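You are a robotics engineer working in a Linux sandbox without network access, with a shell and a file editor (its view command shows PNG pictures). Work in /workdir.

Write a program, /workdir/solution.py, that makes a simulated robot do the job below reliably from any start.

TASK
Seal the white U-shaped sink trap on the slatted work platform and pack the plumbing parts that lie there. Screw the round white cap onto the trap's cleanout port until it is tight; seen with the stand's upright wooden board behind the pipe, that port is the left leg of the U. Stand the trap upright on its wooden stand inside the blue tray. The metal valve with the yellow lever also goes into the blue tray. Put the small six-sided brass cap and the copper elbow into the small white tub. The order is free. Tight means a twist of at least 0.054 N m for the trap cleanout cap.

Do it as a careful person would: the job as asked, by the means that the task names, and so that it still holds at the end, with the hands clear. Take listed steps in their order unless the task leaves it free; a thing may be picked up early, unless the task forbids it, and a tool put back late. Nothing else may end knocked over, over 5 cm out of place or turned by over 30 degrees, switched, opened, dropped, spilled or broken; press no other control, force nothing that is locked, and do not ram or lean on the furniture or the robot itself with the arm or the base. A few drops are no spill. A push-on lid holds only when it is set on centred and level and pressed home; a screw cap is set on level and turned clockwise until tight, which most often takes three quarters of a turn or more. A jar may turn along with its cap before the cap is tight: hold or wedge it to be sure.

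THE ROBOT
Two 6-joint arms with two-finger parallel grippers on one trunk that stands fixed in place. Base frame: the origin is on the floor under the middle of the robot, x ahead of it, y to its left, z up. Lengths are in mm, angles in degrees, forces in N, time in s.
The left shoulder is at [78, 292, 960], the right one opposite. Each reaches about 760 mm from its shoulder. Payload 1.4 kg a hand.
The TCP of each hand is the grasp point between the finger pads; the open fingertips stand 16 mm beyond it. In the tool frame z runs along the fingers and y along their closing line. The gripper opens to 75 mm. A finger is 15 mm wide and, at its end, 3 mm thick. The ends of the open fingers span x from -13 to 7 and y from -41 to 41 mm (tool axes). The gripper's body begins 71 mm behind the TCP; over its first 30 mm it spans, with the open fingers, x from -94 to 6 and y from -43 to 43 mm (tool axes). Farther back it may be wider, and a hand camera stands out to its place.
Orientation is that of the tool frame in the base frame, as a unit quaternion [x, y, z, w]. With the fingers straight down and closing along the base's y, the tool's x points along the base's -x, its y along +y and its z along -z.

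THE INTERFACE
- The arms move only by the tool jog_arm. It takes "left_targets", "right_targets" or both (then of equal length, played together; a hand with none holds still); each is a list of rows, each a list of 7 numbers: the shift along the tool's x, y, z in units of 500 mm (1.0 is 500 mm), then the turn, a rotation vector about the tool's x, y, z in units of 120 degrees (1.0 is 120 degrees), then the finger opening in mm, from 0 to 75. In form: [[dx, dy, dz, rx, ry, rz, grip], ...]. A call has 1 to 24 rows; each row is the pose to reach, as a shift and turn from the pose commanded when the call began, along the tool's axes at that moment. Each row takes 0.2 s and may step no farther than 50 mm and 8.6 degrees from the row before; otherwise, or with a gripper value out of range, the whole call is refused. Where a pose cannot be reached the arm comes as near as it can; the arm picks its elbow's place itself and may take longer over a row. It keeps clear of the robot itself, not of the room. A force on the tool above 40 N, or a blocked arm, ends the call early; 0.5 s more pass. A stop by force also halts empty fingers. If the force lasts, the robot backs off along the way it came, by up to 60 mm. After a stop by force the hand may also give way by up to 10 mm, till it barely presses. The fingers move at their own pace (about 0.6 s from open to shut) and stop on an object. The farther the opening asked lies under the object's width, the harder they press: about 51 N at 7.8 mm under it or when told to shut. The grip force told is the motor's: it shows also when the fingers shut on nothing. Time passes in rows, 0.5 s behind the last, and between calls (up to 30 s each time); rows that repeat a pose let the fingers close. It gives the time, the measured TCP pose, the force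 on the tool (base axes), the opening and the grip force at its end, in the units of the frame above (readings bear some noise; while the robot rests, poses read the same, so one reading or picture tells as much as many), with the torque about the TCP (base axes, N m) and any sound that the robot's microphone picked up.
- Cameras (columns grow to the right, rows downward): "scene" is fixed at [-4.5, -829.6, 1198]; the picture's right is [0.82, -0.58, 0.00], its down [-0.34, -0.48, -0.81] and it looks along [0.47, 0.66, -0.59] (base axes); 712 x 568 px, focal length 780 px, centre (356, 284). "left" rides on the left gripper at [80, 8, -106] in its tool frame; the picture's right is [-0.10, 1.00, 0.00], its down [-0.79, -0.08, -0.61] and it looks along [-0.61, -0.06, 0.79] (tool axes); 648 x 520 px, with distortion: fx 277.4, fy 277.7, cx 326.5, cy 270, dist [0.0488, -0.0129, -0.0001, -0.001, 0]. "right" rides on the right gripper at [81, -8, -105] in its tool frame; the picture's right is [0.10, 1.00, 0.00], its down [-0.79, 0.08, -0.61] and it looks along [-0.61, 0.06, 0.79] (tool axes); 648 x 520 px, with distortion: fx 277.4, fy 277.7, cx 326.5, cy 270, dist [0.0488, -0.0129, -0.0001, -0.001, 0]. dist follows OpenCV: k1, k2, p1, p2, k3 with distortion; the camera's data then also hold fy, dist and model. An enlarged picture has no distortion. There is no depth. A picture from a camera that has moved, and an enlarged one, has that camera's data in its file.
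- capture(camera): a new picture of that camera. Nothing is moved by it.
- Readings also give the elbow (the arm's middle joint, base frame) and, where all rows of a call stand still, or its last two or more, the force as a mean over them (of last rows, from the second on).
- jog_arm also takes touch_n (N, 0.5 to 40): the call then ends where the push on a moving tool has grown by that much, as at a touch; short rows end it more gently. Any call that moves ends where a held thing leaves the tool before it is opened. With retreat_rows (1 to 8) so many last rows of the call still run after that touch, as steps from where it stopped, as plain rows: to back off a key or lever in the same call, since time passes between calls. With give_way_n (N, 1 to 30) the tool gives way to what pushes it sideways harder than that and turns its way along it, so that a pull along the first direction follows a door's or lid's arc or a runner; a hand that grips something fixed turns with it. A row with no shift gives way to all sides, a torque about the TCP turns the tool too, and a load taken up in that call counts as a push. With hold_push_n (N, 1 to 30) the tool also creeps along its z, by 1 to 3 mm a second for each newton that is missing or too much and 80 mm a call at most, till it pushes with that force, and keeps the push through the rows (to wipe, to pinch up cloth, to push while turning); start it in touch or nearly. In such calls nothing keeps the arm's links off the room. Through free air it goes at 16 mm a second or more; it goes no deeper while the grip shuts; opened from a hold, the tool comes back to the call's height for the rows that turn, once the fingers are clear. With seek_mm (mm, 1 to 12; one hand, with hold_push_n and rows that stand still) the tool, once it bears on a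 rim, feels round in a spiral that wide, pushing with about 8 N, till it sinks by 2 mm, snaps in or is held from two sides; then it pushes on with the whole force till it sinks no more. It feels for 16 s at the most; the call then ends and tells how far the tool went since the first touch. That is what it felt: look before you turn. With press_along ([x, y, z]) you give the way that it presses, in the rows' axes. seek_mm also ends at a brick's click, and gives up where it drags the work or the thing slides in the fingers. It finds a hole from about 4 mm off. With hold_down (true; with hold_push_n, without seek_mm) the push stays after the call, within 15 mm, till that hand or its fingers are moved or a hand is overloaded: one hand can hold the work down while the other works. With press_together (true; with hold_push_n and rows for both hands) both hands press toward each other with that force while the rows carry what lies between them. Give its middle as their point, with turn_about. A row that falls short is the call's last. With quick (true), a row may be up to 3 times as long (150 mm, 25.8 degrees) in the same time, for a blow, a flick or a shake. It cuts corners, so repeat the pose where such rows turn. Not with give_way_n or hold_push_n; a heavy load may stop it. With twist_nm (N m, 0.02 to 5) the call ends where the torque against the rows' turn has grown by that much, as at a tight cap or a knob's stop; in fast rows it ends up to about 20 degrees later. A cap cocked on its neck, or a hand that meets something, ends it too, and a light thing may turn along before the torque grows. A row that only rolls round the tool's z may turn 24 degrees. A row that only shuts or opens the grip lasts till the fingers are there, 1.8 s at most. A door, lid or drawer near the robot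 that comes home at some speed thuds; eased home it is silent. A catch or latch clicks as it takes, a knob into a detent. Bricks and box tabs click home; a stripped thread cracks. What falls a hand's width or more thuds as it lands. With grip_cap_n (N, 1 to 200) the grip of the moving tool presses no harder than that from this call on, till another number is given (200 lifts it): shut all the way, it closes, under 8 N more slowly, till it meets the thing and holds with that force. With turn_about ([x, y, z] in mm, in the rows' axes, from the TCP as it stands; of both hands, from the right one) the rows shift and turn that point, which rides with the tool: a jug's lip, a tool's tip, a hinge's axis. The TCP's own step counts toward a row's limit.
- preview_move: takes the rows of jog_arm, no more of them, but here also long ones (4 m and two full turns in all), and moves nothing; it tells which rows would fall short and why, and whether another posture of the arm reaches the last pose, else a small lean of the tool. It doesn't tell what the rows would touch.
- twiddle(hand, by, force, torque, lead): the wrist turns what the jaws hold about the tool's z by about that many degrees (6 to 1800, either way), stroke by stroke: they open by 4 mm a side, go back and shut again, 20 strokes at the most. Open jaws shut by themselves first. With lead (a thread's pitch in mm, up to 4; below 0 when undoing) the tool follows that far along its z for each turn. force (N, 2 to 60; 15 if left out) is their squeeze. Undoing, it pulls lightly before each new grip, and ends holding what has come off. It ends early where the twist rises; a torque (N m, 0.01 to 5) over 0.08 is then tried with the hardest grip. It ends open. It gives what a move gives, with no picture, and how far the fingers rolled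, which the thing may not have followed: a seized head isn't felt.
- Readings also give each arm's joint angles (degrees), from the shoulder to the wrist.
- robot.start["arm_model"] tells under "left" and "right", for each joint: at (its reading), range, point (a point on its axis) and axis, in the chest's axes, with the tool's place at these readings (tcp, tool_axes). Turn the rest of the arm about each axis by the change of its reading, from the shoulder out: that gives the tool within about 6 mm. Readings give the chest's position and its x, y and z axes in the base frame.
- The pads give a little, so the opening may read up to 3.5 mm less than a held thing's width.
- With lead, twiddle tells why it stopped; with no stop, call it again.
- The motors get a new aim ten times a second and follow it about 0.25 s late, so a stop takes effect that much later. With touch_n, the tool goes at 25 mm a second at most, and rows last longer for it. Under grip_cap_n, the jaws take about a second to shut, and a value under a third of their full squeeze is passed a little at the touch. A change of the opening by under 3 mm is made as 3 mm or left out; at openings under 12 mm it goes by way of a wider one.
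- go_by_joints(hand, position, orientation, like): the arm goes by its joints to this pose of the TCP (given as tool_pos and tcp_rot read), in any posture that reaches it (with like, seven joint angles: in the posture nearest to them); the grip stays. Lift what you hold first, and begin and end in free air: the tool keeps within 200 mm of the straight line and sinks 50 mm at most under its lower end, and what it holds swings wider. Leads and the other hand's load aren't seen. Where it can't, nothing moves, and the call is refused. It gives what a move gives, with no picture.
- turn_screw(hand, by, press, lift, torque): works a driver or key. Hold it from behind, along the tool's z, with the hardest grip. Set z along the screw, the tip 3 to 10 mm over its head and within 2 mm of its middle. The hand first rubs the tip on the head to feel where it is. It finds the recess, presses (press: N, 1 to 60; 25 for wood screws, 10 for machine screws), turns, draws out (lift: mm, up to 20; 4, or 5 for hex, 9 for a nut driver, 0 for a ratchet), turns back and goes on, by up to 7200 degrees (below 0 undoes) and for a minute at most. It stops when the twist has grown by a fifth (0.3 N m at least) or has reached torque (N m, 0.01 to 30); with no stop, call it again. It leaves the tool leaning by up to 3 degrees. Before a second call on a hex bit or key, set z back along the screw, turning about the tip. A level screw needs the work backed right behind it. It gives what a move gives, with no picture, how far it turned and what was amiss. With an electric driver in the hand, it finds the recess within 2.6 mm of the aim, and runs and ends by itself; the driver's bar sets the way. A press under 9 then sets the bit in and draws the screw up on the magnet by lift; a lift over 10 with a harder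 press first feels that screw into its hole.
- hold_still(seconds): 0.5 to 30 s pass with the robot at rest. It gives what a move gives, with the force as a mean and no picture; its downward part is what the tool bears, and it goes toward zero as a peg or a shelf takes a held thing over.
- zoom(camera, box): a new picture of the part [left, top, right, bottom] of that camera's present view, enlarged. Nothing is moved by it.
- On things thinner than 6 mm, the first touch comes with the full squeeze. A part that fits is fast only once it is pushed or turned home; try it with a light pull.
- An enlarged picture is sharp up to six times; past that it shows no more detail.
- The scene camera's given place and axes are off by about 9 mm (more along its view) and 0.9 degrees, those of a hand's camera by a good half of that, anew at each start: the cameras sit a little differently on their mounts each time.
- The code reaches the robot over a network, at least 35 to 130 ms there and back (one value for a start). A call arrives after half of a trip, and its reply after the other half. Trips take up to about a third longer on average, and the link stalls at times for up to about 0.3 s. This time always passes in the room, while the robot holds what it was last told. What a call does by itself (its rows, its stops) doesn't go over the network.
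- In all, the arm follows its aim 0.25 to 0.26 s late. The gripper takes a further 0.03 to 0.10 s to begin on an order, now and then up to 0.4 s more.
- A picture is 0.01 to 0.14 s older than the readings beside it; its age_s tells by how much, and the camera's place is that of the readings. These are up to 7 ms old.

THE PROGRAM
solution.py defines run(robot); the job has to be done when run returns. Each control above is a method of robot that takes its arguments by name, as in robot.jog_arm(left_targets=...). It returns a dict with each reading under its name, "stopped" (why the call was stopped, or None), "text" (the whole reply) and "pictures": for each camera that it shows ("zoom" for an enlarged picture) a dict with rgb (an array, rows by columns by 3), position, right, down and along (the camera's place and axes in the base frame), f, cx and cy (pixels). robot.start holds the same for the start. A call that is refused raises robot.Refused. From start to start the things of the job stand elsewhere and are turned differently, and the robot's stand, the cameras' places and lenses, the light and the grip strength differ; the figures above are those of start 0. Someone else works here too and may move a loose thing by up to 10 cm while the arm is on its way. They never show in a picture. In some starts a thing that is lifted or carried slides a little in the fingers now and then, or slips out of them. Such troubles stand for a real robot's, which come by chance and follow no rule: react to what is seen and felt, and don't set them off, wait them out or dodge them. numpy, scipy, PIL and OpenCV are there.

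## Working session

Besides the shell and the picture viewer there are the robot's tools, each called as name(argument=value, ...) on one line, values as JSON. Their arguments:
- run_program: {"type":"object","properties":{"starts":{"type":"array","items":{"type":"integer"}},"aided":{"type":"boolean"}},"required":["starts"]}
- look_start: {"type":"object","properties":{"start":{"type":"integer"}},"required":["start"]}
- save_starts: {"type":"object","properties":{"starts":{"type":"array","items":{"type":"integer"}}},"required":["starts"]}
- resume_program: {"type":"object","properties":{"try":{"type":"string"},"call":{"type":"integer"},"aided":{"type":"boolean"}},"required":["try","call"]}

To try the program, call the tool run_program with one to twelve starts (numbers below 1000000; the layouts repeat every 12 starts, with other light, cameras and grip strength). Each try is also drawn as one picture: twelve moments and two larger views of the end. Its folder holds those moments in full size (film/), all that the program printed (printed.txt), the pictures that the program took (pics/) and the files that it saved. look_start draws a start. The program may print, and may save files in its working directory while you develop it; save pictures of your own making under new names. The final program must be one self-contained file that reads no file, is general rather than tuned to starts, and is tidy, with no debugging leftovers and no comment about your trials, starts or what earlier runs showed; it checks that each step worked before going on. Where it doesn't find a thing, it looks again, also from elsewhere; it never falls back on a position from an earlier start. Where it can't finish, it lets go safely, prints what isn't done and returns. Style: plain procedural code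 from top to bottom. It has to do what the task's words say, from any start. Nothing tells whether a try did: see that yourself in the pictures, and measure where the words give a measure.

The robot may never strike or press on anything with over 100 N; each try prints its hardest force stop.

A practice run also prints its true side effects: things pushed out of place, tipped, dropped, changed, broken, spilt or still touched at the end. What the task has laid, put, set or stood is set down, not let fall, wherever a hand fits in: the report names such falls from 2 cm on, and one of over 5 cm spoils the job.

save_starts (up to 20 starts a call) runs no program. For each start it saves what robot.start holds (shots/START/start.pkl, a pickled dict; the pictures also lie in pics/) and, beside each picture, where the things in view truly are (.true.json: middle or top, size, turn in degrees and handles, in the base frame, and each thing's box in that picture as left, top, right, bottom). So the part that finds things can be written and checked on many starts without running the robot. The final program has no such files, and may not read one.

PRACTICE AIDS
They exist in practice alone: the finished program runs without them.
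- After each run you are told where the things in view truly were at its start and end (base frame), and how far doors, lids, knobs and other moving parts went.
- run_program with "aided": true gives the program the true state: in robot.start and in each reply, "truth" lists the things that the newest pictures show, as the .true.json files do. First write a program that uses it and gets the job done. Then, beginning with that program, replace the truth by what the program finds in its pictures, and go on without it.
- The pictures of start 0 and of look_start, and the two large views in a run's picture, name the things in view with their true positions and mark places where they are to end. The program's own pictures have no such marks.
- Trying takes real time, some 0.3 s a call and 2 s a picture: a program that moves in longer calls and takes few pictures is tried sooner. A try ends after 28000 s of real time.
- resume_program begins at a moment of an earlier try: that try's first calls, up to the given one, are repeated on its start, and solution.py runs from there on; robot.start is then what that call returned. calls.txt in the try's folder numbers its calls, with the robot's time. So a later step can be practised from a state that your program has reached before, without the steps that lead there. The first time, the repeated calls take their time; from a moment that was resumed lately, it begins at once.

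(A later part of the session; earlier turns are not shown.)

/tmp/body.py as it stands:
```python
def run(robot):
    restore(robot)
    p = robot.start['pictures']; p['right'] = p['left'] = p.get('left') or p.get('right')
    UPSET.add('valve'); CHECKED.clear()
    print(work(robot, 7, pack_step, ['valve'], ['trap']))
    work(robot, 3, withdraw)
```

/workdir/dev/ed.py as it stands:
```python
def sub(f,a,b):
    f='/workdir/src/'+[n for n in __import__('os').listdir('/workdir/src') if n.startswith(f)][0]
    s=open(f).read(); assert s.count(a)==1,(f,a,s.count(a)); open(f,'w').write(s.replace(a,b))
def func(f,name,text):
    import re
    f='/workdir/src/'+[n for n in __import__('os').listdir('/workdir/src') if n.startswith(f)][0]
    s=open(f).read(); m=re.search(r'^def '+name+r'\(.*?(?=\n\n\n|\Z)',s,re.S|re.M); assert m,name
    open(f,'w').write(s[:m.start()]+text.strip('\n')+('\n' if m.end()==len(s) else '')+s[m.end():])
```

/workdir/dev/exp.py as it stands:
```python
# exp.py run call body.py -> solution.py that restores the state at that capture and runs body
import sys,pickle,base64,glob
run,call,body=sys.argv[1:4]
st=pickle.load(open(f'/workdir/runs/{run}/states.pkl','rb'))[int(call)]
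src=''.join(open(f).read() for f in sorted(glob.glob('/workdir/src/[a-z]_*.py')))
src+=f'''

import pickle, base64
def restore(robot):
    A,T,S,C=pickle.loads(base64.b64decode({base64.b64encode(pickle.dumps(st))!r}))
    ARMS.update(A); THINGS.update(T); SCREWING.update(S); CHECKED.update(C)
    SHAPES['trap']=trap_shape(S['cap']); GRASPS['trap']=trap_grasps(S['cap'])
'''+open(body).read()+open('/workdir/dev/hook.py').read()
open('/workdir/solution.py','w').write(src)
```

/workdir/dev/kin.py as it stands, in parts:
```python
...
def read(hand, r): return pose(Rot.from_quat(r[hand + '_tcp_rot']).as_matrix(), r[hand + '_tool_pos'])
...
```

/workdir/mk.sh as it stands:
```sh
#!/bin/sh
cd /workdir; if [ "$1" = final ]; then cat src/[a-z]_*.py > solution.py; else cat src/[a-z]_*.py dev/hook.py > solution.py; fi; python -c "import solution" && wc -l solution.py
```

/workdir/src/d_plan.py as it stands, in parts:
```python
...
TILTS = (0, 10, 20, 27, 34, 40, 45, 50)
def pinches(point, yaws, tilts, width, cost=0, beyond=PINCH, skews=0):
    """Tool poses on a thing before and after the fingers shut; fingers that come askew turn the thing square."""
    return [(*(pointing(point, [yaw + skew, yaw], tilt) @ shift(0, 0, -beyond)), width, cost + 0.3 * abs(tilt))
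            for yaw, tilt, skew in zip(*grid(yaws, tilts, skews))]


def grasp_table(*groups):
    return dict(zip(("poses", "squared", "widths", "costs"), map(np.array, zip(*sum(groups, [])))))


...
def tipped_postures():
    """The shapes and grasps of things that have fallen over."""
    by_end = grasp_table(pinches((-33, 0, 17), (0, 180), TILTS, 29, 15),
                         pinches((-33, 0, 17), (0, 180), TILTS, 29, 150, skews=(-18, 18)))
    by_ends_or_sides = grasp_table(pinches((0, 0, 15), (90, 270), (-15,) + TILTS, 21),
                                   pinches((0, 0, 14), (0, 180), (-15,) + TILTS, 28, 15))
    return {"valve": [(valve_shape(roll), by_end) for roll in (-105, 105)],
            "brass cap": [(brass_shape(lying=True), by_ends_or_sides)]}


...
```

View /workdir/m.png

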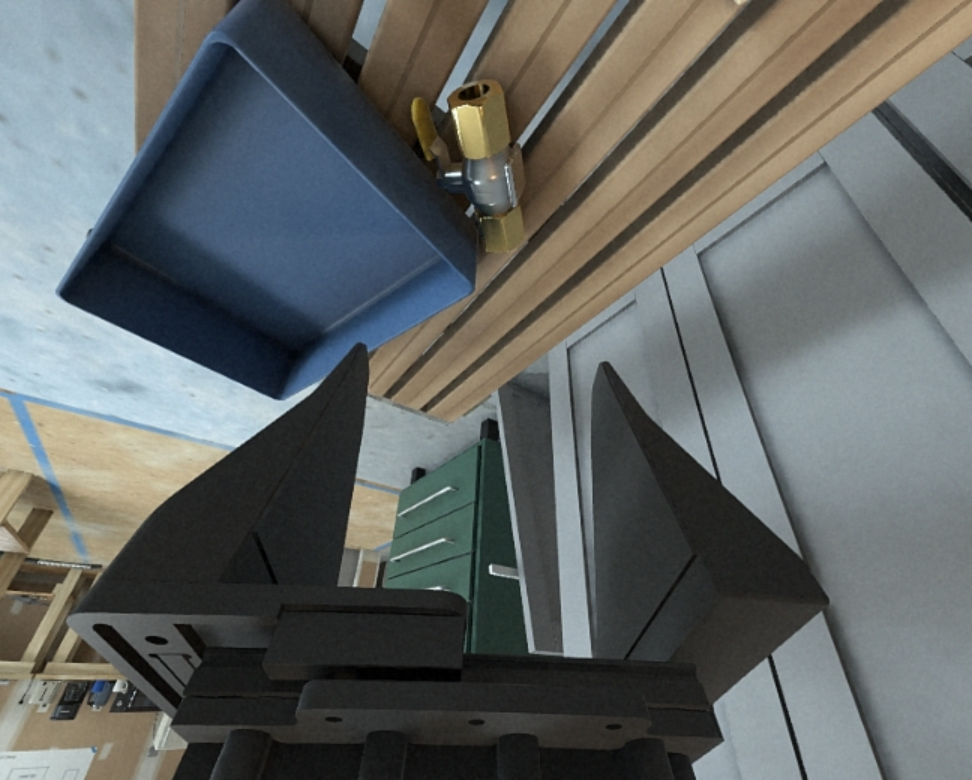

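```bash
cd /workdir; cat > /tmp/e.py <<'EOF'
exec(open('/workdir/dev/ed.py').read())
sub('d','''    by_end = grasp_table(pinches((-33, 0, 17), (0, 180), TILTS, 29, 15),
                         pinches((-33, 0, 17), (0, 180), TILTS, 29, 150, skews=(-18, 18)))
''','''    by_end = grasp_table(pinches((-33, 0, 17), (0, 180), TILTS, 29, 15),
                         pinches((-33, 0, 17), (0, 180), TILTS, 29, 150, skews=(-18, 18)),
                         pinches((35, 0, 19), (0, 180), TILTS, 27, 200))
''')
EOF
python /tmp/e.py; python dev/exp.py 025_start57 130 /tmp/body.py
```

```text
(no output)
```

resume_program(try="025_start57", call=130, aided=true)

```text
start 57: the program ran to its end; ended at 303 s after 27 calls; force stops 0; side effects: slip nut was dropped, not set down; picture: runs/033_start57/film.png
truly, at the start (base frame, mm): sink trap middle [550.0, -98.0, 565.0], turned 65.0 degrees; parts tray top [428.0, -443.0, 503.0], turned 73.0 degrees; brass test cap middle [412.0, 53.0, 510.0], turned 144.0 degrees; small white tub middle [488.0, 199.0, 525.0], turned 89.0 degrees; copper elbow middle [406.0, 175.0, 512.0], turned -5.0 degrees; ball valve middle [489.0, 100.0, 522.0], turned -176.0 degrees; parts tray middle [428.0, -443.0, 530.0], turned 73.0 degrees; ball valve lever middle [474.0, 99.0, 548.0], turned to 0.0 degrees (shut 90.0, open 0.0); trap cleanout cap middle [420.0, -20.0, 509.0], turned 0.0 degrees; work platform middle [503.0, -101.0, 460.0], turned 90.0 degrees
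truly, at the end (base frame, mm): sink trap middle [550.0, -98.0, 565.0], turned 65.0 degrees; parts tray top [426.0, -447.0, 503.0], turned 73.0 degrees; brass test cap middle [401.0, 43.0, 513.0], turned -47.0 degrees; small white tub middle [488.0, 199.0, 525.0], turned 89.0 degrees; copper elbow middle [406.0, 175.0, 512.0], turned -5.0 degrees; ball valve middle [412.0, -526.0, 520.0], turned 151.0 degrees; parts tray middle [426.0, -447.0, 530.0], turned 73.0 degrees; ball valve lever middle [387.0, -540.0, 513.0], turned to 0.1 degrees (shut 90.0, open 0.0); trap cleanout cap middle [406.0, -244.0, 509.0], turned 21.0 degrees
truly, parts that move: ball valve lever turns from 90 (shut) to 0 (open) degrees: 0 at the start, 0 to 0.1 on the way, 0.1 at the end; work platform near legs turns from 0 (shut) to 104 (open) degrees: -0 at the start, -0 to -0 on the way, -0 at the end
[26] True
turned 0 tight False real 91 cpu 18
```

```bash
cd /workdir; ./mk.sh; cp -r src dev/src_v5; (python dev/p2.py 0 6 > /tmp/a1 2>&1 & python dev/p2.py 6 12 > /tmp/a2 2>&1; wait); cat /tmp/a1 /tmp/a2
```

```text
1723 solution.py
0  elbow:l222t34f16 brass:l101t40f8 valve:l137t27> valve:r66t40 white:r7t20 screw117 trap:r22t20 31s
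1  brass:l191t20f8 elbow:l120t40f8 valve:r132t40 trap:r34t20> white:r8t20 screw118 trap:r62t27 23s
2  brass:l222t40 elbow:l116t34f8 valve:l136t20> valve:r68t0 trap:l40t40> white:l2t0 screw115 trap:l77t0> trap:r17t0 35s
3  elbow:l174t20 brass:l70t10f8 valve:l167t27> valve:r89t34 white:l9t20 screw118 trap:r23t27 35s
4  brass:l256t20> brass:l187t10 elbow:l98t20f8 valve:l152t45> valve:r57t40 trap:r9t0> white:r7t20 screw116 trap:r13t0 44s
5  elbow:l291t45f8 brass:l163t40f16 valve:r103t45 trap:r38t40> white:r14t0 screw118 trap:r18t0 25s
6  elbow:l207t45f8 brass:l92t40f8 valve:l176t45> valve:r60t0 white:r10t20 screw162 trap:r21t20 35s
7  elbow:l318t0> elbow:l249t40f8 brass:l103t40f8 valve:l478t60> valve:r139t34f8 white:r82t10 screw117 trap:r33t40 38s
8  elbow:l174t27 brass:l85t10f8 valve:l157t45> valve:r65t40 trap:r12t0> white:r11t27 screw116 trap:r20t0 36s
9  brass:l144t10 elbow:l75t10 valve:r95t40 trap:r19t20> white:r5t10 screw115 trap:r13t0 22s
10  elbow:l164t0 brass:l87t10f8 valve:r144t45f16 trap:r11t10> white:r2t0 screw115 trap:r19t0 24s
11  elbow:l136t0 brass:l72t10f8 valve:l136t15> valve:r63t40 white:r4t0 screw115 trap:r15t0 38s
```

run_program(starts=[72,73,74,75,76,77,78,79,80,81,82,83], aided=true)

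```text
start 72: the program ran to its end; ended at 623 s after 280 calls; force stops 0; side effects: none; picture: runs/034_start72/film.png
truly, at the start (base frame, mm): sink trap middle [451.0, -105.0, 565.0], turned -79.0 degrees; parts tray top [581.0, -391.0, 503.0], turned -78.0 degrees; brass test cap middle [356.0, 226.0, 510.0], turned 83.0 degrees; small white tub middle [636.0, 260.0, 525.0], turned 179.0 degrees; copper elbow middle [371.0, 144.0, 512.0], turned -54.0 degrees; ball valve middle [564.0, 124.0, 522.0], turned -19.0 degrees; parts tray middle [581.0, -391.0, 530.0], turned -78.0 degrees; ball valve lever middle [578.0, 119.0, 548.0], turned to 0.0 degrees (shut 90.0, open 0.0); trap cleanout cap middle [420.0, 30.0, 509.0], turned 0.0 degrees; work platform middle [503.0, -51.0, 460.0], turned 90.0 degrees
truly, at the end (base frame, mm): sink trap middle [580.0, -366.0, 569.0], turned -77.0 degrees; brass test cap middle [673.0, 267.0, 517.0], turned 88.0 degrees; small white tub middle [636.0, 260.0, 525.0], turned 179.0 degrees; copper elbow middle [622.0, 250.0, 516.0], turned 94.0 degrees; ball valve middle [603.0, -462.0, 526.0], turned -1.0 degrees; parts tray middle [581.0, -391.0, 530.0], turned -78.0 degrees; trap cleanout cap middle [578.0, -359.0, 643.0], turned 112.0 degrees
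truly, parts that move: ball valve lever turns from 90 (shut) to 0 (open) degrees: 0 at the start, 0 to 0 on the way, 0 at the end; work platform far legs turns from 0 (shut) to 104 (open) degrees: -0 at the start, -0 to -0 on the way, -0 at the end; inner pantry tall left door turns from 0 (shut) to 95 (open) degrees: 0 at the start, 0 to 0 on the way, 0 at the end; inner pantry tall right door turns from 0 (shut) to 95 (open) degrees: 0 at the start, 0 to 0 on the way, 0 at the end; work platform near legs turns from 0 (shut) to 104 (open) degrees: -0 at the start, -0 to -0 on the way, -0 at the end; outer pantry tall right door turns from 0 (shut) to 95 (open) degrees: 0 at the start, 0 to 0 on the way, 0 at the end; outer pantry tall left door turns from 0 (shut) to 95 (open) degrees: 0 at the start, 0 to 0 on the way, 0 at the end
[22] Trouble: the elbow is not where it was
[35] Trouble: the elbow has slipped out
[280] All done.
turned 539 tight True real 1004 cpu 113

start 73: the program ran to its end; ended at 564 s after 261 calls; force stops 0; side effects: none; picture: runs/034_start73/film.png
truly, at the start (base frame, mm): sink trap middle [541.0, -108.0, 565.0], turned -69.0 degrees; parts tray top [583.0, -265.0, 503.0], turned -178.0 degrees; brass test cap middle [452.0, 134.0, 510.0], turned -178.0 degrees; small white tub middle [594.0, 250.0, 525.0], turned 141.0 degrees; copper elbow middle [469.0, 357.0, 513.0], turned -169.0 degrees; ball valve middle [565.0, 50.0, 522.0], turned 56.0 degrees; parts tray middle [583.0, -265.0, 530.0], turned -178.0 degrees; trap cleanout cap middle [420.0, 30.0, 509.0], turned 0.0 degrees; ball valve lever middle [573.0, 62.0, 548.0], turned to 0.0 degrees (shut 90.0, open 0.0); work platform middle [503.0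, -51.0, 460.0], turned 90.0 degrees
truly, at the end (base frame, mm): sink trap middle [617.0, -256.0, 569.0], turned 1.0 degrees; parts tray top [583.0, -265.0, 503.0], turned -178.0 degrees; brass test cap middle [562.0, 250.0, 514.0], turned -13.0 degrees; small white tub middle [591.0, 251.0, 525.0], turned 139.0 degrees; copper elbow middle [604.0, 243.0, 516.0], turned -129.0 degrees; ball valve middle [510.0, -247.0, 526.0], turned 89.0 degrees; parts tray middle [583.0, -265.0, 530.0], turned -178.0 degrees; ball valve lever middle [510.0, -232.0, 552.0], turned to 0.0 degrees (shut 90.0, open 0.0); trap cleanout cap middle [610.0, -256.0, 643.0], turned -179.0 degrees
truly, parts that move: ball valve lever turns from 90 (shut) to 0 (open) degrees: 0 at the start, 0 to 0 on the way, 0 at the end; work platform far legs turns from 0 (shut) to 104 (open) degrees: -0 at the start, -0 to -0 on the way, -0 at the end; inner pantry tall left door turns from 0 (shut) to 95 (open) degrees: 0 at the start, 0 to 0 on the way, 0 at the end; outer pantry tall left door turns from 0 (shut) to 95 (open) degrees: 0 at the start, 0 to 0 on the way, 0 at the end
[132] Trouble: the trap does not go down into its place
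[152] Trouble: the trap has slipped out
[261] All done.
turned 540 tight True real 1032 cpu 84

start 74: the program ran to its end; ended at 557 s after 255 calls; force stops 0; side effects: none; picture: runs/034_start74/film.png
truly, at the start (base frame, mm): sink trap middle [568.0, -11.0, 565.0], turned 150.0 degrees; parts tray top [472.0, -216.0, 503.0], turned -170.0 degrees; brass test cap middle [544.0, 198.0, 510.0], turned 82.0 degrees; small white tub middle [583.0, 405.0, 525.0], turned 108.0 degrees; copper elbow middle [444.0, 351.0, 512.0], turned -161.0 degrees; ball valve middle [526.0, 130.0, 522.0], turned -18.0 degrees; parts tray middle [472.0, -216.0, 530.0], turned -170.0 degrees; trap cleanout cap middle [420.0, 80.0, 509.0], turned 0.0 degrees; work platform middle [503.0, -1.0, 460.0], turned 90.0 degrees; ball valve lever middle [540.0, 125.0, 548.0], turned to 0.0 degrees (shut 90.0, open 0.0)
truly, at the end (base frame, mm): sink trap middle [501.0, -225.0, 569.0], turned -171.0 degrees; parts tray top [471.0, -214.0, 503.0], turned -171.0 degrees; brass test cap middle [552.0, 423.0, 514.0], turned -164.0 degrees; small white tub middle [578.0, 408.0, 525.0], turned 105.0 degrees; copper elbow middle [578.0, 395.0, 516.0], turned -166.0 degrees; ball valve middle [394.0, -222.0, 526.0], turned -80.0 degrees; parts tray middle [471.0, -214.0, 530.0], turned -171.0 degrees; ball valve lever middle [397.0, -236.0, 552.0], turned to 0.0 degrees (shut 90.0, open 0.0); trap cleanout cap middle [508.0, -223.0, 643.0], turned 9.0 degrees
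truly, parts that move: ball valve lever turns from 90 (shut) to 0 (open) degrees: 0 at the start, 0 to 0 on the way, 0 at the end; work platform far legs turns from 0 (shut) to 104 (open) degrees: -0 at the start, -0 to -0 on the way, -0 at the end; slim return base door turns from 0 (shut) to 105 (open) degrees: 0 at the start, 0 to 0 on the way, 0 at the end; inner pantry tall left door turns from 0 (shut) to 95 (open) degrees: 0 at the start, 0 to 0 on the way, 0 at the end; inner pantry tall right door turns from 0 (shut) to 95 (open) degrees: 0 at the start, 0 to 0 on the way, 0 at the end
[100] Trouble: the trap is not where it was
[255] All done.
turned 543 tight True real 1088 cpu 86

start 75: the program ran to its end; ended at 514 s after 224 calls; force stops 0; side effects: none; picture: runs/034_start75/film.png
truly, at the start (base frame, mm): sink trap middle [425.0, -57.0, 565.0], turned -98.0 degrees; parts tray top [554.0, -365.0, 503.0], turned -18.0 degrees; brass test cap middle [436.0, 229.0, 510.0], turned -55.0 degrees; small white tub middle [561.0, 353.0, 525.0], turned -30.0 degrees; copper elbow middle [369.0, 318.0, 512.0], turned 41.0 degrees; ball valve middle [589.0, 174.0, 522.0], turned -167.0 degrees; parts tray middle [554.0, -365.0, 530.0], turned -18.0 degrees; ball valve lever middle [575.0, 171.0, 548.0], turned to 0.0 degrees (shut 90.0, open 0.0); trap cleanout cap middle [420.0, 80.0, 509.0], turned 0.0 degrees; work platform middle [503.0, -1.0, 460.0], turned 90.0 degrees
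truly, at the end (base frame, mm): sink trap middle [579.0, -387.0, 569.0], turned 161.0 degrees; parts tray top [554.0, -365.0, 503.0], turned -18.0 degrees; brass test cap middle [572.0, 334.0, 514.0], turned 112.0 degrees; small white tub middle [562.0, 353.0, 525.0], turned -32.0 degrees; copper elbow middle [541.0, 359.0, 516.0], turned -16.0 degrees; ball valve middle [486.0, -340.0, 526.0], turned -123.0 degrees; parts tray middle [554.0, -365.0, 530.0], turned -18.0 degrees; ball valve lever middle [478.0, -353.0, 552.0], turned to 0.0 degrees (shut 90.0, open 0.0); trap cleanout cap middle [587.0, -390.0, 643.0], turned 19.0 degrees
truly, parts that move: ball valve lever turns from 90 (shut) to 0 (open) degrees: 0 at the start, 0 to 0 on the way, 0 at the end; work platform far legs turns from 0 (shut) to 104 (open) degrees: -0 at the start, -0 to -0 on the way, -0 at the end; inner pantry tall left door turns from 0 (shut) to 95 (open) degrees: 0 at the start, 0 to 0 on the way, 0 at the end; work platform near legs turns from 0 (shut) to 104 (open) degrees: -0 at the start, -0 to -0 on the way, -0 at the end; outer pantry tall right door turns from 0 (shut) to 95 (open) degrees: 0 at the start, 0 to 0 on the way, 0 at the end
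[224] All done.
turned 541 tight True real 856 cpu 90

start 76: the program ran to its end; ended at 551 s after 239 calls; force stops 0; side effects: none; picture: runs/034_start76/film.png
truly, at the start (base frame, mm): sink trap middle [499.0, -101.0, 565.0], turned -102.0 degrees; parts tray top [425.0, -307.0, 503.0], turned 3.0 degrees; brass test cap middle [508.0, 75.0, 510.0], turned 35.0 degrees; small white tub middle [556.0, 376.0, 525.0], turned -149.0 degrees; copper elbow middle [443.0, 380.0, 512.0], turned 140.0 degrees; ball valve middle [639.0, 58.0, 522.0], turned 179.0 degrees; parts tray middle [425.0, -307.0, 530.0], turned 3.0 degrees; trap cleanout cap middle [420.0, 30.0, 509.0], turned 0.0 degrees; ball valve lever middle [624.0, 58.0, 548.0], turned to -0.0 degrees (shut 90.0, open 0.0); work platform middle [503.0, -51.0, 460.0], turned 90.0 degrees
truly, at the end (base frame, mm): sink trap middle [396.0, -313.0, 569.0], turned 2.0 degrees; brass test cap middle [575.0, 385.0, 514.0], turned 25.0 degrees; small white tub middle [556.0, 376.0, 525.0], turned -150.0 degrees; copper elbow middle [539.0, 366.0, 516.0], turned 31.0 degrees; ball valve middle [502.0, -307.0, 526.0], turned -99.0 degrees; parts tray middle [425.0, -307.0, 530.0], turned 2.0 degrees; trap cleanout cap middle [389.0, -314.0, 643.0], turned -179.0 degrees; ball valve lever middle [500.0, -322.0, 552.0], turned to 0.0 degrees (shut 90.0, open 0.0)
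truly, parts that move: ball valve lever turns from 90 (shut) to 0 (open) degrees: -0 at the start, -0 to -0 on the way, 0 at the end; work platform far legs turns from 0 (shut) to 104 (open) degrees: -0 at the start, -0 to -0 on the way, -0 at the end; inner pantry tall left door turns from 0 (shut) to 95 (open) degrees: 0 at the start, 0 to 0 on the way, 0 at the end; slim return base door turns from 0 (shut) to 105 (open) degrees: 0 at the start, 0 to 0 on the way, 0 at the end; inner pantry tall right door turns from 0 (shut) to 95 (open) degrees: 0 at the start, 0 to 0 on the way, 0 at the end; work platform near legs turns from 0 (shut) to 104 (open) degrees: -0 at the start, -0 to -0 on the way, -0 at the end
[239] All done.
turned 540 tight True real 1029 cpu 98

start 77: the program ran to its end; ended at 754 s after 322 calls; force stops 0; side effects: none; picture: runs/034_start77/film.png
truly, at the start (base frame, mm): sink trap middle [595.0, -106.0, 565.0], turned 110.0 degrees; parts tray top [466.0, -370.0, 503.0], turned 117.0 degrees; brass test cap middle [359.0, 85.0, 510.0], turned 110.0 degrees; small white tub middle [618.0, 257.0, 525.0], turned -114.0 degrees; copper elbow middle [376.0, 165.0, 512.0], turned -124.0 degrees; ball valve middle [523.0, 100.0, 522.0], turned -137.0 degrees; parts tray middle [466.0, -370.0, 530.0], turned 117.0 degrees; ball valve lever middle [512.0, 90.0, 548.0], turned to 0.0 degrees (shut 90.0, open 0.0); trap cleanout cap middle [420.0, 30.0, 509.0], turned 0.0 degrees; work platform middle [503.0, -51.0, 460.0], turned 90.0 degrees
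truly, at the end (base frame, mm): sink trap middle [456.0, -345.0, 569.0], turned -63.0 degrees; parts tray top [466.0, -370.0, 503.0], turned 117.0 degrees; brass test cap middle [631.0, 279.0, 514.0], turned 169.0 degrees; small white tub middle [616.0, 258.0, 525.0], turned -114.0 degrees; copper elbow middle [605.0, 242.0, 516.0], turned 142.0 degrees; ball valve middle [477.0, -448.0, 520.0], turned 31.0 degrees; parts tray middle [466.0, -370.0, 530.0], turned 117.0 degrees; trap cleanout cap middle [453.0, -339.0, 643.0], turned 124.0 degrees; ball valve lever middle [503.0, -461.0, 513.0], turned to -0.0 degrees (shut 90.0, open 0.0)
truly, parts that move: ball valve lever turns from 90 (shut) to 0 (open) degrees: 0 at the start, 0 to 0 on the way, -0 at the end; inner pantry tall left door turns from 0 (shut) to 95 (open) degrees: 0 at the start, 0 to 0 on the way, 0 at the end; work platform far legs turns from 0 (shut) to 104 (open) degrees: -0 at the start, -0 to -0 on the way, -0 at the end; inner pantry tall right door turns from 0 (shut) to 95 (open) degrees: 0 at the start, 0 to 0 on the way, 0 at the end; work platform near legs turns from 0 (shut) to 104 (open) degrees: -0 at the start, -0 to -0 on the way, -0 at the end; outer pantry tall left door turns from 0 (shut) to 95 (open) degrees: 0 at the start, 0 to 0 on the way, 0 at the end
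[27] Trouble: the elbow has slipped out
[68] Trouble: the brass cap has slipped out
[114] Trouble: the valve has slipped out
[322] All done.
turned 540 tight True real 1367 cpu 129

start 78: the program ran to its end; ended at 576 s after 258 calls; force stops 0; side effects: none; picture: runs/034_start78/film.png
truly, at the start (base frame, mm): sink trap middle [514.0, -152.0, 565.0], turned 117.0 degrees; parts tray top [518.0, -398.0, 503.0], turned 172.0 degrees; brass test cap middle [510.0, 91.0, 510.0], turned 110.0 degrees; small white tub middle [526.0, 272.0, 525.0], turned 33.0 degrees; copper elbow middle [371.0, 230.0, 512.0], turned -153.0 degrees; ball valve middle [634.0, 32.0, 522.0], turned -2.0 degrees; parts tray middle [518.0, -398.0, 530.0], turned 172.0 degrees; trap cleanout cap middle [420.0, 30.0, 509.0], turned 0.0 degrees; ball valve lever middle [649.0, 31.0, 548.0], turned to 0.0 degrees (shut 90.0, open 0.0); work platform middle [503.0, -51.0, 460.0], turned 90.0 degrees
truly, at the end (base frame, mm): sink trap middle [539.0, -410.0, 569.0], turned 172.0 degrees; brass test cap middle [550.0, 289.0, 514.0], turned 93.0 degrees; small white tub middle [526.0, 272.0, 525.0], turned 33.0 degrees; copper elbow middle [514.0, 261.0, 516.0], turned 122.0 degrees; ball valve middle [444.0, -371.0, 526.0], turned -97.0 degrees; parts tray middle [518.0, -398.0, 530.0], turned 172.0 degrees; ball valve lever middle [442.0, -386.0, 552.0], turned to 0.0 degrees (shut 90.0, open 0.0); trap cleanout cap middle [546.0, -411.0, 643.0], turned -7.0 degrees
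truly, parts that move: ball valve lever turns from 90 (shut) to 0 (open) degrees: 0 at the start, 0 to 0 on the way, 0 at the end; work platform far legs turns from 0 (shut) to 104 (open) degrees: -0 at the start, -0 to -0 on the way, -0 at the end; inner pantry tall right door turns from 0 (shut) to 95 (open) degrees: 0 at the start, 0 to 0 on the way, 0 at the end; work platform near legs turns from 0 (shut) to 104 (open) degrees: -0 at the start, -0 to -0 on the way, -0 at the end
[49] Trouble: the fingers have not got hold of the brass cap
[258] All done.
turned 542 tight True real 919 cpu 97

start 79: the program ran to its end; ended at 664 s after 302 calls; force stops 0; side effects: none; picture: runs/034_start79/film.png
truly, at the start (base frame, mm): sink trap middle [463.0, -151.0, 565.0], turned -106.0 degrees; parts tray top [644.0, -340.0, 503.0], turned 179.0 degrees; brass test cap middle [511.0, 80.0, 510.0], turned 71.0 degrees; small white tub middle [631.0, 307.0, 525.0], turned 31.0 degrees; copper elbow middle [485.0, 183.0, 512.0], turned 54.0 degrees; ball valve middle [663.0, 61.0, 522.0], turned -121.0 degrees; parts tray middle [644.0, -340.0, 530.0], turned 179.0 degrees; trap cleanout cap middle [470.0, -20.0, 509.0], turned 0.0 degrees; work platform middle [553.0, -101.0, 460.0], turned 90.0 degrees; ball valve lever middle [655.0, 48.0, 548.0], turned to 0.0 degrees (shut 90.0, open 0.0)
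truly, at the end (base frame, mm): sink trap middle [672.0, -353.0, 569.0], turned 177.0 degrees; parts tray top [642.0, -340.0, 503.0], turned 179.0 degrees; brass test cap middle [597.0, 300.0, 514.0], turned 91.0 degrees; small white tub middle [629.0, 307.0, 525.0], turned 31.0 degrees; copper elbow middle [642.0, 305.0, 516.0], turned 122.0 degrees; ball valve middle [573.0, -317.0, 526.0], turned -123.0 degrees; parts tray middle [642.0, -340.0, 530.0], turned 179.0 degrees; ball valve lever middle [565.0, -330.0, 552.0], turned to 0.0 degrees (shut 90.0, open 0.0)
truly, parts that move: ball valve lever turns from 90 (shut) to 0 (open) degrees: 0 at the start, 0 to 0 on the way, 0 at the end; work platform far legs turns from 0 (shut) to 104 (open) degrees: -0 at the start, -0 to -0 on the way, -0 at the end; inner pantry tall left door turns from 0 (shut) to 95 (open) degrees: 0 at the start, 0 to 0 on the way, 0 at the end; inner pantry tall right door turns from 0 (shut) to 95 (open) degrees: 0 at the start, 0 to 0 on the way, 0 at the end; outer pantry tall left door turns from 0 (shut) to 95 (open) degrees: 0 at the start, 0 to 0 on the way, 0 at the end; outer pantry tall right door turns from 0 (shut) to 95 (open) degrees: 0 at the start, 0 to 0 on the way, 0 at the end
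[104] Trouble: the valve is not where it was
[138] Trouble: the white cap has to be taken another way
[302] All done.
turned 541 tight True real 1096 cpu 126

start 80: the program ran to its end; ended at 544 s after 240 calls; force stops 0; side effects: none; picture: runs/034_start80/film.png
truly, at the start (base frame, mm): sink trap middle [501.0, -59.0, 565.0], turned -76.0 degrees; parts tray top [556.0, -377.0, 503.0], turned 115.0 degrees; brass test cap middle [362.0, 195.0, 510.0], turned -170.0 degrees; small white tub middle [555.0, 302.0, 525.0], turned -110.0 degrees; copper elbow middle [444.0, 212.0, 512.0], turned -148.0 degrees; ball valve middle [583.0, 105.0, 522.0], turned 32.0 degrees; parts tray middle [556.0, -377.0, 530.0], turned 115.0 degrees; trap cleanout cap middle [420.0, 80.0, 509.0], turned 0.0 degrees; ball valve lever middle [596.0, 113.0, 548.0], turned to 0.0 degrees (shut 90.0, open 0.0); work platform middle [503.0, -1.0, 460.0], turned 90.0 degrees
truly, at the end (base frame, mm): sink trap middle [537.0, -354.0, 569.0], turned -65.0 degrees; brass test cap middle [536.0, 278.0, 514.0], turned -110.0 degrees; small white tub middle [555.0, 302.0, 525.0], turned -110.0 degrees; copper elbow middle [555.0, 316.0, 516.0], turned -114.0 degrees; ball valve middle [590.0, -441.0, 526.0], turned 11.0 degrees; parts tray middle [556.0, -377.0, 530.0], turned 115.0 degrees; trap cleanout cap middle [534.0, -347.0, 643.0], turned 115.0 degrees; ball valve lever middle [605.0, -438.0, 552.0], turned to 0.0 degrees (shut 90.0, open 0.0)
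truly, parts that move: ball valve lever turns from 90 (shut) to 0 (open) degrees: 0 at the start, 0 to 0 on the way, 0 at the end; work platform far legs turns from 0 (shut) to 104 (open) degrees: -0 at the start, -0 to -0 on the way, -0 at the end; work platform near legs turns from 0 (shut) to 104 (open) degrees: -0 at the start, -0 to -0 on the way, -0 at the end; outer pantry tall right door turns from 0 (shut) to 95 (open) degrees: 0 at the start, 0 to 0 on the way, 0 at the end
[240] All done.
turned 538 tight True real 987 cpu 94

start 81: the program ran to its end; ended at 439 s after 206 calls; force stops 0; side effects: none; picture: runs/034_start81/film.png
truly, at the start (base frame, mm): sink trap middle [550.0, -98.0, 565.0], turned 65.0 degrees; parts tray top [428.0, -443.0, 503.0], turned 73.0 degrees; brass test cap middle [412.0, 53.0, 510.0], turned 144.0 degrees; small white tub middle [488.0, 199.0, 525.0], turned 89.0 degrees; copper elbow middle [406.0, 175.0, 512.0], turned -5.0 degrees; ball valve middle [489.0, 100.0, 522.0], turned -176.0 degrees; parts tray middle [428.0, -443.0, 530.0], turned 73.0 degrees; ball valve lever middle [474.0, 99.0, 548.0], turned to 0.0 degrees (shut 90.0, open 0.0); trap cleanout cap middle [420.0, -20.0, 509.0], turned 0.0 degrees; work platform middle [503.0, -101.0, 460.0], turned 90.0 degrees
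truly, at the end (base frame, mm): sink trap middle [449.0, -427.0, 569.0], turned -107.0 degrees; parts tray top [428.0, -443.0, 503.0], turned 73.0 degrees; brass test cap middle [484.0, 172.0, 514.0], turned -150.0 degrees; small white tub middle [488.0, 199.0, 525.0], turned 89.0 degrees; copper elbow middle [496.0, 218.0, 516.0], turned -3.0 degrees; ball valve middle [412.0, -515.0, 526.0], turned 148.0 degrees; parts tray middle [428.0, -443.0, 530.0], turned 73.0 degrees; trap cleanout cap middle [452.0, -419.0, 643.0], turned 74.0 degrees; ball valve lever middle [399.0, -507.0, 552.0], turned to 0.0 degrees (shut 90.0, open 0.0)
truly, parts that move: ball valve lever turns from 90 (shut) to 0 (open) degrees: 0 at the start, 0 to 0 on the way, 0 at the end; work platform far legs turns from 0 (shut) to 104 (open) degrees: -0 at the start, -0 to -0 on the way, -0 at the end; work platform near legs turns from 0 (shut) to 104 (open) degrees: -0 at the start, -0 to -0 on the way, -0 at the end
[206] All done.
turned 542 tight True real 855 cpu 75

start 82: the program ran to its end; ended at 588 s after 267 calls; force stops 0; side effects: none; picture: runs/034_start82/film.png
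truly, at the start (base frame, mm): sink trap middle [511.0, -105.0, 565.0], turned 42.0 degrees; parts tray top [536.0, -336.0, 503.0], turned 8.0 degrees; brass test cap middle [304.0, 196.0, 510.0], turned -27.0 degrees; small white tub middle [413.0, 278.0, 525.0], turned -27.0 degrees; copper elbow middle [375.0, 108.0, 512.0], turned -129.0 degrees; ball valve middle [563.0, 92.0, 522.0], turned -157.0 degrees; parts tray middle [536.0, -336.0, 530.0], turned 8.0 degrees; ball valve lever middle [549.0, 86.0, 548.0], turned to -0.0 degrees (shut 90.0, open 0.0); trap cleanout cap middle [370.0, -20.0, 509.0], turned 0.0 degrees; work platform middle [453.0, -101.0, 460.0], turned 90.0 degrees
truly, at the end (base frame, mm): sink trap middle [567.0, -329.0, 569.0], turned 22.0 degrees; parts tray top [536.0, -336.0, 503.0], turned 8.0 degrees; brass test cap middle [433.0, 283.0, 514.0], turned 108.0 degrees; small white tub middle [413.0, 278.0, 525.0], turned -27.0 degrees; copper elbow middle [394.0, 284.0, 516.0], turned 61.0 degrees; ball valve middle [467.0, -353.0, 526.0], turned -68.0 degrees; parts tray middle [536.0, -336.0, 530.0], turned 8.0 degrees; ball valve lever middle [473.0, -367.0, 552.0], turned to 0.0 degrees (shut 90.0, open 0.0); trap cleanout cap middle [560.0, -332.0, 643.0], turned -158.0 degrees
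truly, parts that move: ball valve lever turns from 90 (shut) to 0 (open) degrees: -0 at the start, -0 to -0 on the way, 0 at the end; work platform far legs turns from 0 (shut) to 104 (open) degrees: -0 at the start, -0 to -0 on the way, -0 at the end; inner pantry tall right door turns from 0 (shut) to 95 (open) degrees: 0 at the start, 0 to 0 on the way, 0 at the end; inner pantry tall left door turns from 0 (shut) to 95 (open) degrees: 0 at the start, 0 to 0 on the way, 0 at the end; outer pantry tall left door turns from 0 (shut) to 95 (open) degrees: 0 at the start, 0 to 0 on the way, 0 at the end
[267] All done.
turned 540 tight True real 1094 cpu 103

start 83: the program ran to its end; ended at 520 s after 244 calls; force stops 0; side effects: none; picture: runs/034_start83/film.png
truly, at the start (base frame, mm): sink trap middle [385.0, -116.0, 565.0], turned -12.0 degrees; parts tray top [479.0, -328.0, 503.0], turned 13.0 degrees; brass test cap middle [305.0, 124.0, 510.0], turned -97.0 degrees; small white tub middle [345.0, 264.0, 525.0], turned 0.0 degrees; copper elbow middle [335.0, 377.0, 513.0], turned 46.0 degrees; ball valve middle [549.0, 153.0, 522.0], turned 98.0 degrees; parts tray middle [479.0, -328.0, 530.0], turned 13.0 degrees; trap cleanout cap middle [370.0, 30.0, 509.0], turned 0.0 degrees; work platform middle [453.0, -51.0, 460.0], turned 90.0 degrees; ball valve lever middle [547.0, 168.0, 548.0], turned to 0.0 degrees (shut 90.0, open 0.0)
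truly, at the end (base frame, mm): sink trap middle [512.0, -331.0, 569.0], turned -166.0 degrees; parts tray top [479.0, -328.0, 503.0], turned 13.0 degrees; brass test cap middle [321.0, 264.0, 514.0], turned -120.0 degrees; small white tub middle [345.0, 264.0, 525.0], turned 0.0 degrees; copper elbow middle [364.0, 261.0, 517.0], turned 178.0 degrees; ball valve middle [407.0, -341.0, 526.0], turned 87.0 degrees; parts tray middle [479.0, -328.0, 530.0], turned 13.0 degrees; ball valve lever middle [408.0, -326.0, 552.0], turned to 0.0 degrees (shut 90.0, open 0.0); trap cleanout cap middle [519.0, -330.0, 643.0], turned 36.0 degrees
truly, parts that move: ball valve lever turns from 90 (shut) to 0 (open) degrees: 0 at the start, 0 to 0 on the way, 0 at the end; inner pantry tall right door turns from 0 (shut) to 95 (open) degrees: 0 at the start, 0 to 0 on the way, 0 at the end; work platform far legs turns from 0 (shut) to 104 (open) degrees: -0 at the start, -0 to -0 on the way, -0 at the end; work platform near legs turns from 0 (shut) to 104 (open) degrees: -0 at the start, -0 to -0 on the way, -0 at the end; outer pantry tall left door turns from 0 (shut) to 95 (open) degrees: 0 at the start, 0 to 0 on the way, 0 at the end
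[244] All done.
turned 539 tight True real 891 cpu 98
```

```bash
cd /workdir; awk -F'[][ ]' '$2>=105 && $2<=165' runs/034_start73/notes.txt | cut -c1-170; echo; awk -F'[][ ]' '$2>=40 && $2<=62' runs/034_start78/notes.txt | cut -c1-170; python dev/pushes.py runs/034_* | cut -c1-200
```

```text
[114 270s] look r (-60,195,147;-150)   |
[114 270s] place (-49,196,0;0) (-49,196,0;0)
[125 295s] look r (-59,-33,147;-127)   | white=0.99
[125 295s] place (-49,-28,0;23) (-49,-28,0;23)
[132 307s] PRINT Trouble: the trap does not go down into its place
[136 312s] look r (36,-28,146;-150)   | tub=0.95 white=0.92
[136 312s] place (49,-28,0;0) (49,-28,0;0)
[145 327s] look r (-58,-36,145;-128)   | white=0.99
[145 327s] place (-49,-28,0;23) (-49,-28,0;23)
[152 338s] EXTRA {'stopped': 'stopped in row 5 (right hand): the held thing left the tool; the commanded pose is now the measured one', 'stopped in row 5 (right hand)': '
[152 338s] PRINT Trouble: the trap has slipped out
[154 340s] LET GO None  0.0
[158 347s] look r (-79,-19,200;-120)  trap | trap=1.04(-48,-41,0;23) white=1.02
[158 347s] TAKE white cap right w 50 tilt 20 cost 8 -> trap
[162 355s] look r (-88,82,74;-155)  white cap | trap=0.98 tub=0.81 white=1.05(-84,85,-0;0)

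[40 90s] look l (9,310,200;150)  elbow | tub=0.94 white=0.99 valve=0.93 elbow=1.40(11,309,3;32) brass=1.03
[40 90s] TAKE brass cap left w 26 tilt 27 cost 106 -> tub
[44 100s] look l (4,135,76;-133)  brass cap | tub=1.01 valve=0.99 brass=1.09(7,140,-0;48)
[49 109s] PRINT Trouble: the fingers have not got hold of the brass cap
[49 109s] LET GO None  0.0
[54 119s] look l (10,310,199;-90)  elbow | tub=1.00 elbow=1.35(11,315,-0;34)
[56 123s] look l (6,142,200;-120)  brass cap | brass=1.18(-57,159,0;40) tub=0.98 valve=1.23 elbow=0.61
[56 123s] TAKE brass cap left w 26 tilt 34 cost 92 -> tub
[60 131s] look l (-63,156,75;-140)  brass cap | brass=1.03(-58,159,-0;41) tub=0.92 white=1.11 valve=0.84
034_start72 21 elbow [35,17,0,4,0] | 67R elbow [5,-3,-5,7,6] | 87 elbow [2,0,0,0,6] | 88R brass [17,7,-21,29,89] | 137R valve [1,3,-1,2,-6]
034_start73 38R brass [0,0,-13,-2,-1] | 60R elbow [2,0,-1,0,-7]
034_start74 39R brass [-2,2,-6,-2,-1] | 39 tub [-4,3,0,-4,0] | 83R valve [-5,5,-8,0,1] | 98 trap [16,88,0,0,0]
034_start75 35R elbow [0,0,-6,0,0] | 57R brass [1,3,-13,-8,0]
034_start76 61R brass [0,0,-17,-7,-4] | 156 trap [6,3,-2,0,-1]
034_start77 54R elbow [1,-2,-5,0,-7] | 90R brass [1,-1,-13,0,-2] | 145R valve [-3,1,-5,4,-15] | 159 valve [6,1,2,-3,12] | 169R valve [0,2,-5,5,-16]
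034_start78 45 brass [-65,20,0,-9,0] | 73R brass [1,0,-6,0,-1] | 124R valve [-4,0,-5,0,0]
034_start79 29 elbow [-54,-42,0,-7,6] | 45R elbow [1,-1,-11,2,2] | 64 elbow [-1,-2,-1,0,-9] | 66R brass [1,0,-15,0,-3] | 127R valve [-5,0,-8,0,-1] | 128R valve [-2,1,-6,-3,-2]
034_start80 36R elbow [2,-2,-5,-5,-1] | 57R brass [0,1,-13,0,-2]
034_start81 34R elbow [-3,1,-3,-2,-12] | 79R valve [-6,4,-6,0,1]
034_start82 39 brass [4,0,0,-2,1] | 49R brass [1,-1,-6,2,0]
034_start83 28 elbow [2,1,0,7,2] | 38R elbow [3,0,-1,1,-10] | 39R elbow [-3,1,1,-5,9] | 57R brass [1,0,-6,0,-1]
```

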